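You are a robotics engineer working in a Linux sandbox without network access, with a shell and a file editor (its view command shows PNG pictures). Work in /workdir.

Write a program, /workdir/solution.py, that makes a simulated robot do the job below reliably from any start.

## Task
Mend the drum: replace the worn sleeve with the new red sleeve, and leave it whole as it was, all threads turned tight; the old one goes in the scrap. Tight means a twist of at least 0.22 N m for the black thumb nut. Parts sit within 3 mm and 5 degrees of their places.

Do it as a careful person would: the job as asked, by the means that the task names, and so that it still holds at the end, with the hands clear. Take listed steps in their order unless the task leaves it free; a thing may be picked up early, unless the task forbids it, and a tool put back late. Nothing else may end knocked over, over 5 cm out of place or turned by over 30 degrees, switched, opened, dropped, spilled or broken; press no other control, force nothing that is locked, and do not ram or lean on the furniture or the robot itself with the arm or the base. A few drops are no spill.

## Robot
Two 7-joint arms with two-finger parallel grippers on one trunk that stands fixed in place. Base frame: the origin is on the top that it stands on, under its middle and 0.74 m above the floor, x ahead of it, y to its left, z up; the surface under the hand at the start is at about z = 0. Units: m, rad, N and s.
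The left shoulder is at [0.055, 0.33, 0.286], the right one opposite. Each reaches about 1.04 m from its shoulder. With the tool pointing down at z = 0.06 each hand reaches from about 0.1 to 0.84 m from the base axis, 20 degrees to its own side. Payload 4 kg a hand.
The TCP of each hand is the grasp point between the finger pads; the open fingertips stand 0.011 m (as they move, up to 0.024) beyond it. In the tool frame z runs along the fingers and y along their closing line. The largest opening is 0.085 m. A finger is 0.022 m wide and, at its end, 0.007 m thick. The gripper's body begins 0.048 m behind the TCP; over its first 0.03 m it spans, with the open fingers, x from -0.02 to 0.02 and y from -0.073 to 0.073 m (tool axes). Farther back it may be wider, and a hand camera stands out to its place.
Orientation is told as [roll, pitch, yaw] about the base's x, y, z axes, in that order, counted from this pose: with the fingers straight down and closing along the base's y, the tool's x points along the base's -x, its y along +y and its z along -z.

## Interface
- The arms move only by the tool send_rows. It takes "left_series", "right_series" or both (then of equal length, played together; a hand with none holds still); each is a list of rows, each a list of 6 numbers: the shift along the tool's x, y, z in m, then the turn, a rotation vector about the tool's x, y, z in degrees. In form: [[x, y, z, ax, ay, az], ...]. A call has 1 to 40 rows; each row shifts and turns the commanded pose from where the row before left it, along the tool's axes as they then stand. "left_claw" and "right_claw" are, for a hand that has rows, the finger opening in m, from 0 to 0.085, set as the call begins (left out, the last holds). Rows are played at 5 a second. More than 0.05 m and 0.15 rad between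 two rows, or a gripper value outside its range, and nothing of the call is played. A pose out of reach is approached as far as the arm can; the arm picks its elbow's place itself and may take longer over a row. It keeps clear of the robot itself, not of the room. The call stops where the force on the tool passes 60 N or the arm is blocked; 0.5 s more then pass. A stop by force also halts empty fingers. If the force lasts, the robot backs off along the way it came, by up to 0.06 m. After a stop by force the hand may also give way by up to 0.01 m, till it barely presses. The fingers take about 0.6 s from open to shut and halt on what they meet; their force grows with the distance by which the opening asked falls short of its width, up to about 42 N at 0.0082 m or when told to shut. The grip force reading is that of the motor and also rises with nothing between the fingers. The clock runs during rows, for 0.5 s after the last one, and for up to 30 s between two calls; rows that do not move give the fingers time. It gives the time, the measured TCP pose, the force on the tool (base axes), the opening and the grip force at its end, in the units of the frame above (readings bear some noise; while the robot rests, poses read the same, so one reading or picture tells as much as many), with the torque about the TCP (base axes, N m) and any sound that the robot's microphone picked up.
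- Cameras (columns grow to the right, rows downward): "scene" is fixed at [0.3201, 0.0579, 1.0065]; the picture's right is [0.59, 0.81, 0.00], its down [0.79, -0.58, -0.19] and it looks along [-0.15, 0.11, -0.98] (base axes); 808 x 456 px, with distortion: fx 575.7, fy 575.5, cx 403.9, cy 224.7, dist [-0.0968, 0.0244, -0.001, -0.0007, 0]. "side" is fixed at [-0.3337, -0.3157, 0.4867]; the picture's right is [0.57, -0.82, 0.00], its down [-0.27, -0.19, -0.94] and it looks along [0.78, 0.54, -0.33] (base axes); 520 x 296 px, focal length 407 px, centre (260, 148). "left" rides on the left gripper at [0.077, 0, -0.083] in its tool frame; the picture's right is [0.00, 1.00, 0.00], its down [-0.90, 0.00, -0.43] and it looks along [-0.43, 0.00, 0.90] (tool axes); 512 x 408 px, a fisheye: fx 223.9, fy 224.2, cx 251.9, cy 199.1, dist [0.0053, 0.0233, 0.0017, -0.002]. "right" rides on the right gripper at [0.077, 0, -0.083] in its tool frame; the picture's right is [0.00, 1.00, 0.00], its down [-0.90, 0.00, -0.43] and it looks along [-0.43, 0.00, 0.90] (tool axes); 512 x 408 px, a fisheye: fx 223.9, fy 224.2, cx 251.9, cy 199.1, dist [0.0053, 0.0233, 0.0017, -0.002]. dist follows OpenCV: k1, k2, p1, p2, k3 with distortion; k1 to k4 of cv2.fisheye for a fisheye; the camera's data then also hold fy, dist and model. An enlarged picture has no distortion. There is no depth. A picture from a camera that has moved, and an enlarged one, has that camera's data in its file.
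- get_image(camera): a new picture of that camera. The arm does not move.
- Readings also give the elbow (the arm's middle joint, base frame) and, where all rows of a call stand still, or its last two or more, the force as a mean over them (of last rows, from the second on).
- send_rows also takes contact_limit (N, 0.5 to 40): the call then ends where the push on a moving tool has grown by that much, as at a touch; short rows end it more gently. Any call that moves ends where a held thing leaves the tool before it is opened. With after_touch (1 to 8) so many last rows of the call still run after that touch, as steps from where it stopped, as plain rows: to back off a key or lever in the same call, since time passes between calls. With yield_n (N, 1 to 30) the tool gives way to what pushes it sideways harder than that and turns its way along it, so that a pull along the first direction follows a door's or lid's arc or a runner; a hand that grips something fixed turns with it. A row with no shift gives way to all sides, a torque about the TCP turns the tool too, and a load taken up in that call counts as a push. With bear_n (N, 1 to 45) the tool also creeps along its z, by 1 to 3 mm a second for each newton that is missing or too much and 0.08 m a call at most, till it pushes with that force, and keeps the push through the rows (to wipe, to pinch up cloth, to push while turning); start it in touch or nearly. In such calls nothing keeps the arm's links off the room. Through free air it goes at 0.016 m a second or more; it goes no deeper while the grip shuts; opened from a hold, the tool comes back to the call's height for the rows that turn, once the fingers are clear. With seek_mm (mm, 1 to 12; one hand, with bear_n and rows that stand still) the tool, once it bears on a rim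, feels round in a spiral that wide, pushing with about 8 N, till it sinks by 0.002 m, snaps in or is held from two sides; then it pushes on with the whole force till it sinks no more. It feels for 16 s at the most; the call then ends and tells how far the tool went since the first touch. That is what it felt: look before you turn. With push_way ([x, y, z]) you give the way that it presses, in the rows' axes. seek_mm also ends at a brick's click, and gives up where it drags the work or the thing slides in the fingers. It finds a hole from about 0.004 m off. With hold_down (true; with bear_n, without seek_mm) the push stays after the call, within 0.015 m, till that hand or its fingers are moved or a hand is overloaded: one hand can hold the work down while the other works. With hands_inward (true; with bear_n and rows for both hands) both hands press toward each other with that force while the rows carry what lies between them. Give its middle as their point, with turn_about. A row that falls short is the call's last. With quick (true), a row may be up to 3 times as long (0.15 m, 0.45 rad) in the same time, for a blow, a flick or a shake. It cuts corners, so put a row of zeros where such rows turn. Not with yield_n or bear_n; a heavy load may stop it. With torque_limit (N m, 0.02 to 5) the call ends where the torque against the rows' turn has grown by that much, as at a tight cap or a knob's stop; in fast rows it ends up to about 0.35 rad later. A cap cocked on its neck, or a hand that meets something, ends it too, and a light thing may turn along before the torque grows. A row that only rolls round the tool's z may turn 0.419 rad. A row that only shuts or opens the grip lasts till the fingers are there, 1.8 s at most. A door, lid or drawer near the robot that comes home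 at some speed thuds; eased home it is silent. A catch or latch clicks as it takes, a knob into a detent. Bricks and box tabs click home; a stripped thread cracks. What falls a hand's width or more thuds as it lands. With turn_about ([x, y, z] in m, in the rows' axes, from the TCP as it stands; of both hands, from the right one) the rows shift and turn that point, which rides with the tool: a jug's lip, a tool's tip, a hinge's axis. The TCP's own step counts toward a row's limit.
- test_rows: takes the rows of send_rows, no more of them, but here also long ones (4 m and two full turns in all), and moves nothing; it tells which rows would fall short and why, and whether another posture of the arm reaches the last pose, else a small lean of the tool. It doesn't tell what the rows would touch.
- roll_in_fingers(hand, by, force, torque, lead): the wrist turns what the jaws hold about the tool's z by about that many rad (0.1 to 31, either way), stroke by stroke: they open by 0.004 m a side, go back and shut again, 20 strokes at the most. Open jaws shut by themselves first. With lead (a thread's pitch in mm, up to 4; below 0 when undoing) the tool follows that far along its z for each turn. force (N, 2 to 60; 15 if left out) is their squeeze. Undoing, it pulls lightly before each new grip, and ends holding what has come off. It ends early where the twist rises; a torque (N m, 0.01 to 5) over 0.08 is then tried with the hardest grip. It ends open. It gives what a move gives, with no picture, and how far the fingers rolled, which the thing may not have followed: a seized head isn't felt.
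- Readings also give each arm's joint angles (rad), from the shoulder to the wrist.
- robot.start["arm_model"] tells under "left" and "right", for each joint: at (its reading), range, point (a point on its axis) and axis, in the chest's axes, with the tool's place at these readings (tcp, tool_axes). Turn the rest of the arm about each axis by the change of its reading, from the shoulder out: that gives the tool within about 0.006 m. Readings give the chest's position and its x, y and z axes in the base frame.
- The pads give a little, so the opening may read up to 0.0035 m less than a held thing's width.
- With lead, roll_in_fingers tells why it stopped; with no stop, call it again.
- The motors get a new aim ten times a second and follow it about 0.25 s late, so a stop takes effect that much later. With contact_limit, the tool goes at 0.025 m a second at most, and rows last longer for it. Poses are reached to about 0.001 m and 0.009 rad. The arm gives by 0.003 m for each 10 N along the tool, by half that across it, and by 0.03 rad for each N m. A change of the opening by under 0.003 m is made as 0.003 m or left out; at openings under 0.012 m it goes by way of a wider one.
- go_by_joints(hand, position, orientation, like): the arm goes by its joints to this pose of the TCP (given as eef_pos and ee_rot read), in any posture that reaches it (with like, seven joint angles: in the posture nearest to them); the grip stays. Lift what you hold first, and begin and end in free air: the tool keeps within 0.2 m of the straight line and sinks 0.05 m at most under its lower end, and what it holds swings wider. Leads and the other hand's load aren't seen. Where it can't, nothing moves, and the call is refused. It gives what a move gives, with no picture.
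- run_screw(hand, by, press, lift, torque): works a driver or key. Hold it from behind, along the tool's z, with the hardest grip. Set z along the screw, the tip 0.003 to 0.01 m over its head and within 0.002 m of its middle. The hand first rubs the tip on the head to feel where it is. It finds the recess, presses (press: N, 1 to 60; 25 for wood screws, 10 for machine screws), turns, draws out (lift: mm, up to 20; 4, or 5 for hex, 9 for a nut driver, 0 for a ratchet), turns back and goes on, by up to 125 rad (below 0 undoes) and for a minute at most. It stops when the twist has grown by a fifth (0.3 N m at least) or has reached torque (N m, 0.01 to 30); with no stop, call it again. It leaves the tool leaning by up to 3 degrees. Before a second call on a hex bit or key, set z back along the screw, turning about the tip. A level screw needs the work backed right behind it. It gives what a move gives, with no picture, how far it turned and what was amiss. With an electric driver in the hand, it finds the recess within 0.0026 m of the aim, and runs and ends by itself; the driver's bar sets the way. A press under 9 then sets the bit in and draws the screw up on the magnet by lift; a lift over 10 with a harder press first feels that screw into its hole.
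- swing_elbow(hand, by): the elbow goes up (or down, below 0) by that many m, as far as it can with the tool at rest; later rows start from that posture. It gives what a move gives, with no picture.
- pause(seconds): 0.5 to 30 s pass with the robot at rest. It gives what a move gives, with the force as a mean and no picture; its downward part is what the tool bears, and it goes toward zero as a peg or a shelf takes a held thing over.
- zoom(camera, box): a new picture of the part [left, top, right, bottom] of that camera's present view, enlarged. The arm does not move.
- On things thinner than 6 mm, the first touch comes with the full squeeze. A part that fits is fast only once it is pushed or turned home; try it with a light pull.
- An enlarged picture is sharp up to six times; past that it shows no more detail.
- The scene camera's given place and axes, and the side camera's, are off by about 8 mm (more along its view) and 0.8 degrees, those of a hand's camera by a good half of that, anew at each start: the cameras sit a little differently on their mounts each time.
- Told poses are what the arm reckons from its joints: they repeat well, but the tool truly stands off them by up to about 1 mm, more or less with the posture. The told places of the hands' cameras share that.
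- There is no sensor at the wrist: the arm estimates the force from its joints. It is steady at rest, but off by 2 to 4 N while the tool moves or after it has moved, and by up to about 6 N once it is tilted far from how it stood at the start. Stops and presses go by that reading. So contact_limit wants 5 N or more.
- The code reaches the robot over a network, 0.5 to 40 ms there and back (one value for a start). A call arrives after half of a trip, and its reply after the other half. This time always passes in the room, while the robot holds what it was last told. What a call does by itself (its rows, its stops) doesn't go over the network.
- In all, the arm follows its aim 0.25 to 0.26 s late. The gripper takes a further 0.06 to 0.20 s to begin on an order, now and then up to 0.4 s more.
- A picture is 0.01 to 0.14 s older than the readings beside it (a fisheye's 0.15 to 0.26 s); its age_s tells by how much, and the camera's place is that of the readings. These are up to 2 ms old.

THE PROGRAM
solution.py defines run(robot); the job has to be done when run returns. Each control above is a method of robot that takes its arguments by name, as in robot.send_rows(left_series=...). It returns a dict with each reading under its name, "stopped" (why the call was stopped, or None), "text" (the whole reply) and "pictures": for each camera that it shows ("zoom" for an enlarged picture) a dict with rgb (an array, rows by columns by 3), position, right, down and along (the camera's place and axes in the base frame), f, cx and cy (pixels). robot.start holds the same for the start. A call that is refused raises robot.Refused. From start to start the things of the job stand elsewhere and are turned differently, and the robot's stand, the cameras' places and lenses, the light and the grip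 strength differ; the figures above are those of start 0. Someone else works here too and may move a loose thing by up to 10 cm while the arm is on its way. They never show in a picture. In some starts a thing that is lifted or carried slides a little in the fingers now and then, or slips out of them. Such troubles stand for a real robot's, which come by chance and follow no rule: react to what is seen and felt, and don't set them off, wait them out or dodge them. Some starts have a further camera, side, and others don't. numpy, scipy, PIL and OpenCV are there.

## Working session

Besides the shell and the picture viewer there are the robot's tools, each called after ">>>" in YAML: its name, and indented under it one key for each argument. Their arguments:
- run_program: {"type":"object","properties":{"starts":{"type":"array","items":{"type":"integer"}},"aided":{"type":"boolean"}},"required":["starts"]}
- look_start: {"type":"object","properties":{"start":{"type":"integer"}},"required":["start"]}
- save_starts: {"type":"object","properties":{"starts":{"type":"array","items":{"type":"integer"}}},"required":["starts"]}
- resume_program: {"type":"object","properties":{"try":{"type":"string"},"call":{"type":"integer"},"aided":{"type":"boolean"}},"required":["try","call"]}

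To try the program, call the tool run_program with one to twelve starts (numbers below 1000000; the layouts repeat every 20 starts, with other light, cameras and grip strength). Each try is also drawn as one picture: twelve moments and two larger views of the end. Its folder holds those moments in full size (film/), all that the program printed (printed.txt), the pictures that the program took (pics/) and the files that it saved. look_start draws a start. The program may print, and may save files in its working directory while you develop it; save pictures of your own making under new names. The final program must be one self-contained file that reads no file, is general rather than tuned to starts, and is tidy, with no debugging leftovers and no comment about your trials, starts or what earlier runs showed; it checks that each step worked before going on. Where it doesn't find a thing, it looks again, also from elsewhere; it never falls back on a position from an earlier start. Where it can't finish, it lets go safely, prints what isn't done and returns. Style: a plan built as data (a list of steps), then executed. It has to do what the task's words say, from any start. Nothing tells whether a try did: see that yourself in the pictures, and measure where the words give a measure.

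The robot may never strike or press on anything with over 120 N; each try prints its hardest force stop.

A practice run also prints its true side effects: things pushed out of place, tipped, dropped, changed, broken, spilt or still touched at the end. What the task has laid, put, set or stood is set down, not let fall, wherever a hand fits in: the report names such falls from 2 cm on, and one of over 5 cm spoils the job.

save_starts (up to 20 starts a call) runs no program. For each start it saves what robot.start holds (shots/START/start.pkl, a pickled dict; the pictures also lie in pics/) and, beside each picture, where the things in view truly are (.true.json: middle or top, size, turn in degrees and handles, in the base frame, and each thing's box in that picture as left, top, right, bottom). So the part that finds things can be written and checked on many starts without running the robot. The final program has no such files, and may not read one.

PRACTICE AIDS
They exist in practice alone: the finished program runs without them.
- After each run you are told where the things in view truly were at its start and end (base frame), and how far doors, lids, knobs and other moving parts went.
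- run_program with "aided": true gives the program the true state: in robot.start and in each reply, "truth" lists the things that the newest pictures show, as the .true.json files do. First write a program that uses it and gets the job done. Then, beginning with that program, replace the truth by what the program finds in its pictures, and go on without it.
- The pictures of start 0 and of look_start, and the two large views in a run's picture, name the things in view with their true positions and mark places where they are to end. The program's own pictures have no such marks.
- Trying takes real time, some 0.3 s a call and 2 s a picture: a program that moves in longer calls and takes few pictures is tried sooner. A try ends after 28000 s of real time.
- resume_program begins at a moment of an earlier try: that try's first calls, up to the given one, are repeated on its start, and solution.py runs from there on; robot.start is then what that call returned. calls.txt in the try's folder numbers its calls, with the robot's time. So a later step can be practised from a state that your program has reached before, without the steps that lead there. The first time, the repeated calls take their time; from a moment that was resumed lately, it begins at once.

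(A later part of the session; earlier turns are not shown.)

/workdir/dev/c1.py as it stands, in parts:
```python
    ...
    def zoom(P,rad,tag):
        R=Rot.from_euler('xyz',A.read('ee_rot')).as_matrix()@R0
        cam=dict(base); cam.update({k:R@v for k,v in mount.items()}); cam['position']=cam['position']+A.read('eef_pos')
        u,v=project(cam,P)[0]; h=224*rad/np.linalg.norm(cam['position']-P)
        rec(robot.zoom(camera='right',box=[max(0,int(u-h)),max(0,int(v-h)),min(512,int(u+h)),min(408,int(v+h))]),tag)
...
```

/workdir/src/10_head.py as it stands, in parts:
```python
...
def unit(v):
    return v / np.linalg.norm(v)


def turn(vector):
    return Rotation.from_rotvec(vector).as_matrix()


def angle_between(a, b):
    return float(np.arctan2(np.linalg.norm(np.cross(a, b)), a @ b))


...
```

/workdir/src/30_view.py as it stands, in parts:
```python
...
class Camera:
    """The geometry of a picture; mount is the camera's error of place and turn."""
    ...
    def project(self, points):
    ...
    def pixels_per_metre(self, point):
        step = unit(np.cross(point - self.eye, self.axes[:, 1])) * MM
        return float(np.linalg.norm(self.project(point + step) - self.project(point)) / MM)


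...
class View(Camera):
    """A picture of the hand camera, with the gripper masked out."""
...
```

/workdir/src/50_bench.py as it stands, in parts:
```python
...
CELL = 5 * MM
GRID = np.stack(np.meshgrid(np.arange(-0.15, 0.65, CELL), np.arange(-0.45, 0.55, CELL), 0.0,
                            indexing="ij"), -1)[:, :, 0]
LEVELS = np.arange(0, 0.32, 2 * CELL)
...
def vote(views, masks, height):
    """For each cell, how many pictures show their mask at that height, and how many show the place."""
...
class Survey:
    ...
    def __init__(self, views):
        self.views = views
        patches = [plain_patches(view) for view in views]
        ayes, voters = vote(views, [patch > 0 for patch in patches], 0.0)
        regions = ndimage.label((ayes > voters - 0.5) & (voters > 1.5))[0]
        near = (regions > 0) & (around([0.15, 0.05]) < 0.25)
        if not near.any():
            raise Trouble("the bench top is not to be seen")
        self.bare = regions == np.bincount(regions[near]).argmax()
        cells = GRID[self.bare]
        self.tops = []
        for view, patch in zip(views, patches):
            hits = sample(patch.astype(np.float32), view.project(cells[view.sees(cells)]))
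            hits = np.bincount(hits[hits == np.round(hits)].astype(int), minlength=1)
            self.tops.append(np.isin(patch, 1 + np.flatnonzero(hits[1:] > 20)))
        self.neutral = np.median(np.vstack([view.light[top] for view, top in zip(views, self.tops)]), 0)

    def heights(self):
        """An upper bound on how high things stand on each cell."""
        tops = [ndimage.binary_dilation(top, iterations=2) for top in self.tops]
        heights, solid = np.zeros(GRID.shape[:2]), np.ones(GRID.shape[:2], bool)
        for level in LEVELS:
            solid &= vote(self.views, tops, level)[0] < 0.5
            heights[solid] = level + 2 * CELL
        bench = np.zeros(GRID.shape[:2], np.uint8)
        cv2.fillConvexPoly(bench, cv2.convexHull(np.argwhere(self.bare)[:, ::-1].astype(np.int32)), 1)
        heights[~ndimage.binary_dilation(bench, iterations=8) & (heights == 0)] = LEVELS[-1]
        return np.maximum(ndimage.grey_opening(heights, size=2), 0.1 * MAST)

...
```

View /tmp/a.png

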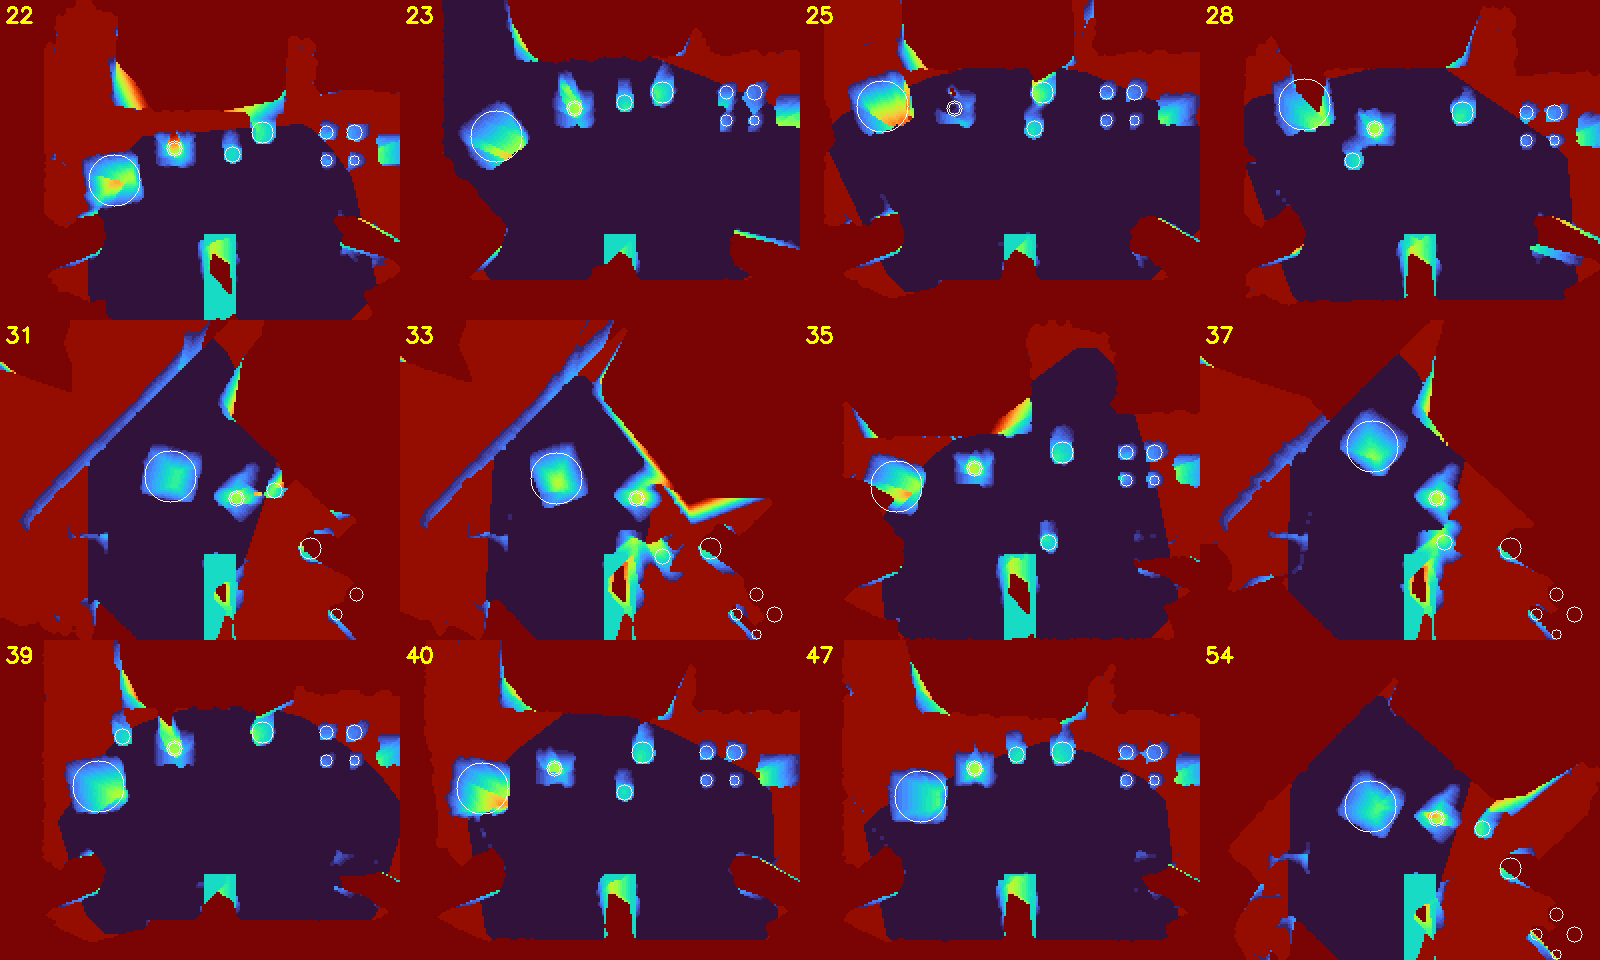

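```bash
cd /workdir; python - <<'E'
p='/workdir/src/50_bench.py'; s=open(p).read()
s=s.replace('''        self.bare = regions == np.bincount(regions[near]).argmax()
        cells = GRID[self.bare]
''','''        cells = GRID[regions == np.bincount(regions[near]).argmax()]
''')
s=s.replace('''        bench = np.zeros(GRID.shape[:2], np.uint8)
        cv2.fillConvexPoly(bench, cv2.convexHull(np.argwhere(self.bare)[:, ::-1].astype(np.int32)), 1)
        heights[~ndimage.binary_dilation(bench, iterations=8) & (heights == 0)] = LEVELS[-1]
''','''        heights[self.walls] = LEVELS[-1]
''')
s=s.replace('''        self.neutral = np''','''        ayes, voters = vote(views, self.tops, 0.0)
        self.bare = (ayes > 0.7 * voters) & (voters > 1.5)
        self.walls = (regions > 0) & (np.bincount(regions.ravel())[regions] * CELL ** 2 > 0.02) & ~self.bare
        self.neutral = np''')
open(p,'w').write(s)
E
python dev/t_survey.py >/dev/null; python -c "
import cv2; i=cv2.imread('/tmp/a.png'); cv2.imwrite('/tmp/a.png',cv2.resize(i,None,fx=.6,fy=.6))"
cat > src/60_hand.py <<'E'


# ---------------------------------------------------------------- the arms

SHOULDER = np.array([0.055, -0.33, 0.286])
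WRIST_LENGTH = 0.31
STILL = [[0.0] * 6]
WIDE_OPEN = 0.085


class Slipped(Trouble):
    """The held part has left the fingers."""


def stance(yaw, lean=0.0):
    """The tool's axes, leaned about its closing line and turned about the vertical."""
    return turn(yaw * Z) @ turn(lean * Y) @ TOOL_DOWN


def swing(a, b):
    """The shortest rotation vector that takes direction a to direction b."""
    normal = np.cross(a, b)
    return normal / (np.linalg.norm(normal) + 1e-12) * angle_between(a, b)


def wrapped(angle):
    return (angle + np.pi) % (2 * np.pi) - np.pi


def wrist_of(tcp, tool):
    return tcp - WRIST_LENGTH * tool[:, 2] - SHOULDER


def easy_yaw(tcp, tool):
    """The yaw at which the last joint stands in the middle of its range."""
    wrist = wrist_of(tcp, tool)
    return np.arctan2(wrist[1], wrist[0]) - np.pi


def tilt_and_yaw(tool, near):
    tilt = swing(-Z, tool[:, 2])
    level = turn(-tilt) @ tool
    return tilt, near + wrapped(np.arctan2(-level[0, 1], level[1, 1]) - near)


def strain(tcp, tool):
    """How near a pose comes to the limits of the right arm; 1 is about at a limit."""
    reach, easy = np.linalg.norm(wrist_of(tcp, tool)), easy_yaw(tcp, tool)
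    roll = abs(tilt_and_yaw(tool, easy)[1] - easy)
    return (max(0.0, reach - 0.67, 0.31 - reach) / 0.04) ** 4 + (roll / 2.55) ** 20


def arm_pose(model, joints, chest):
    """The TCP and the tool's axes at the given joint angles."""
    axes, shift = np.eye(3), np.zeros(3)
    for rest, angle, point, axis in zip(model["at"], joints, model["point"], model["axis"]):
        step = turn(unit(np.array(axis)) * (angle - rest))
        shift = shift + axes @ (point - step @ point)
        axes = axes @ step
    return chest + shift + axes @ model["tcp"], axes @ np.array(model["tool_axes"]).T


class Hand:
    """The right hand and its camera."""

    def __init__(self, robot):
        self.robot, self.mount = robot, np.zeros(6)
        self.read(robot.start)
        self.aim = self.tool
        picture = robot.start["pictures"]["right"]
        self.lens = dict(picture, position=self.tool.T @ (picture["position"] - self.tcp),
                         **{key: self.tool.T @ picture[key] for key in ("right", "down", "along")})

    def read(self, reply):
        self.tcp = np.array(reply["right_eef_pos"])
        self.tool = Rotation.from_euler("xyz", reply["right_ee_rot"]).as_matrix() @ TOOL_DOWN
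        self.opening, self.squeeze = reply["right_grip_width"], reply["right_grasp_force"]
        self.roll, self.elbow = reply["right_joint angles"][6], np.array(reply["right_elbow"])

    def call(self, control, **arguments):
        """Run a control that moves the arm its own way; why it stopped, or an empty text."""
        reply = getattr(self.robot, control)(hand="right", **arguments)
        self.read(reply)
        self.aim = self.tool
        return reply["stopped"] or ""

    def rows(self, poses, step, twist):
        """The rows that lead through the poses, turning the way round that the wrist allows."""
        tcp, frame, rows = self.tcp, self.aim, []
        tilt, yaw = tilt_and_yaw(frame, easy_yaw(tcp, frame) + self.roll)
        for goal, tool in poses:
            new_tilt, new_yaw = tilt_and_yaw(tool, yaw if np.allclose(tool, frame, atol=0.15)
                                             else easy_yaw(goal, tool))
            turned = np.linalg.norm(new_tilt - tilt) + abs(new_yaw - yaw)
            count = int(max(np.linalg.norm(goal - tcp) / step, turned / twist)) + 1
            for share in np.arange(1, count + 1) / count:
                after = turn(tilt + share * (new_tilt - tilt)) @ stance(yaw + share * (new_yaw - yaw))
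                rotation = Rotation.from_matrix(frame.T @ after).as_rotvec(degrees=True)
                rows.append(np.r_[frame.T @ (goal - tcp) / count, rotation].tolist())
                frame = after
            tcp, tilt, yaw = goal, new_tilt, new_yaw
        return rows

    def reaches(self, poses):
        rows = self.rows(poses, 0.12, 0.6)
        return "every row is in reach" in self.robot.test_rows(right_series=rows[:40])["text"]

    def send(self, rows, **options):
        """Play rows; True if a touch that was asked for has ended them."""
        for first in range(0, len(rows), 40):
            reply = self.robot.send_rows(right_series=rows[first:first + 40], **options)
            self.read(reply)
            stop = reply["stopped"] or ("out of reach" if "out of reach" in reply["text"] else "")
            if stop:
                touched = "as much as was asked" in stop
                if not touched or angle_between(self.aim[:, 0], self.tool[:, 0]) > 0.02:
                    self.aim = self.tool
                if touched:
                    return True
                raise (Slipped if "left the tool" in stop else Trouble)(stop)
        return False

    def go(self, tcp, tool=None, step=0.03, **options):
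        tool = self.aim if tool is None else tool
        rows = self.rows([(tcp, tool)], step, 0.13) + 2 * STILL
        self.aim = tool
        return self.send(rows, **options)

    def feel(self, tcp, tool=None, step=0.005, force=7.0):
        """Go slowly and stop at a touch; True if there was one."""
        return self.go(tcp, tool, step, contact_limit=force)

    def grip(self, opening):
        self.send(5 * STILL, right_claw=float(opening))

    def view(self, picture):
        told, mounted = (np.array([data[key] for key in ("right", "down", "along")]).T
                         for data in (picture.get("whole", picture), self.lens))
        return View(picture, self.mount, self.tcp, self.tool, self.opening)

    def look(self):
        picture = self.robot.get_image(camera="right")["pictures"]["right"]
        return View(picture, self.mount, self.tcp, self.tool, self.opening)

    def look_at(self, point, radius):
        """An enlarged picture of a ball of this radius round the point."""
        camera, local = Camera(self.lens, self.mount), self.tool.T @ (point - self.tcp)
        half = min(200, max(20, radius * camera.pixels_per_metre(local)))
        middle = np.clip(camera.project(local), half, np.array(self.lens["rgb"].shape[1::-1]) - half)
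        box = [int(edge) for edge in np.r_[middle - half, middle + half]]
        picture = self.robot.zoom(camera="right", box=box)["pictures"]["zoom"]
        return View(picture, self.mount, self.tcp, self.tool, self.opening)
E
python - <<'E'
p='/workdir/src/60_hand.py'; s=open(p).read()
a=s.index("    def view(self, picture):"); b=s.index("    def look(self):")
open(p,'w').write(s[:a]+s[b:])
E
cat runs/006_start1/printed.txt | cut -c1-260 | tail -30
```

```text
left_ft_torque: [-0.18, 0.22, 0.21]
left_grip_width: 0.0851
left_grasp_force: 0.1
left_joint angles: [-1.965, -0.049, -1.848, 1.075, -0.054, 2.051, -3.049]
left_elbow: [0.0582, 0.2998, 0.7061]
left hand out of reach, approached as far as the arm can: row 8 (row 8: joint 6, 7 at its end (1 is at the shoulder); short by 0.024 m and 0.0 rad)
right_eef_pos: [0.3246, 0.1091, 0.2098]
right_ee_rot: [0.0, 0.001, -0.002]
right_force: [-0.6, -1.1, 1.3]
right_ft_torque: [0.1, -0.24, -0.14]
right_grip_width: 0.0428
right_grasp_force: 4.4
right_joint angles: [0.59, 0.693, -0.789, 1.393, 0.494, 1.26, 1.728]
right_elbow: [0.284, -0.1879, 0.6128]
left joints allow a turn about the tool's z of: [6.109, 0.0]
chest position: [0.0, -0.0001, 0.2858]
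chest axes: [[1.0, 0.0, 0.0], [0.0, 1.0, 0.0], [0.0, 0.0, 1.0]]
    worn sleeve [0.325, 0.109, 0.161] 0 -90.0 [0.123, 0.199]
['time: 284.4', 'right_eef_pos: [0.3284, 0.122, 0.2093]', 'right_ee_rot: [-0.001, 0.004, -0.002]', 'right_force: [-0.2, -0.4, 1.1]', 'right_ft_torque: [0.04, -0.07, -0.09]', 'right_grip_width: 0.0428', 'right_grasp_force: 4.2', "right joints allow a turn about
    worn sleeve [0.329, 0.122, 0.161] 0 -90.0 [0.123, 0.198]
['time: 285.2', 'right_eef_pos: [0.331, 0.1324, 0.2104]', 'right_ee_rot: [-0.003, 0.002, -0.002]', 'right_force: [-1.1, -1.4, 1.5]', 'right_ft_torque: [-0.17, -0.37, -0.04]', 'right_grip_width: 0.0432', 'right_grasp_force: 6.3', "right joints allow a turn abou
    worn sleeve [0.33, 0.129, 0.16] 7 -88.0 [0.119, 0.2]
['time: 286.2', 'right_eef_pos: [0.3333, 0.1445, 0.2097]', 'right_ee_rot: [0.0, 0.002, -0.002]', 'right_force: [-0.4, -0.7, 0.3]', 'right_ft_torque: [0.0, -0.16, 0.03]', 'right_grip_width: 0.0412', 'right_grasp_force: 0.2', "right joints allow a turn about the
    worn sleeve [0.332, 0.127, 0.127] 27 -87.0 [0.081, 0.173]
['time: 287.0', 'right_eef_pos: [0.3357, 0.1553, 0.21]', 'right_ee_rot: [0.0, 0.004, -0.002]', 'right_force: [-1.1, -1.0, 1.0]', 'right_ft_torque: [0.1, -0.36, 0.04]', 'right_grip_width: 0.0412', 'right_grasp_force: 0.0', "right joints allow a turn about the t
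    worn sleeve [0.332, 0.127, 0.127] 27 -87.0 [0.081, 0.173]
['time: 288.4', 'right_eef_pos: [0.3524, 0.2247, 0.2094]', 'right_ee_rot: [-0.001, 0.004, -0.002]', 'right_force: [-0.5, -0.6, 1.1]', 'right_ft_torque: [0.12, -0.22, -0.1]', 'right_grip_width: 0.0412', 'right_grasp_force: 0.0', 'right hand out of reach, approa
['time: 289.3', 'right_eef_pos: [0.3526, 0.2243, 0.2098]', 'right_ee_rot: [0.0, 0.002, -0.002]', 'right_force: [-0.5, -0.6, 1.1]', 'right_mean force: [-0.49, -0.58, 1.08]', 'right_ft_torque: [0.12, -0.23, -0.1]', 'right_grip_width: 0.0412', 'right_grasp_force:
['time: 290.2', 'right_eef_pos: [0.3523, 0.2245, 0.1701]', 'right_ee_rot: [0.0, 0.002, -0.002]', 'right_force: [-1.1, 0.0, 2.1]', 'right_ft_torque: [-0.04, -0.23, -0.04]', 'right_grip_width: 0.0412', 'right_grasp_force: 0.1', "right joints allow a turn about t
    worn sleeve [0.332, 0.127, 0.127] 27 -87.0 [0.081, 0.173]
```

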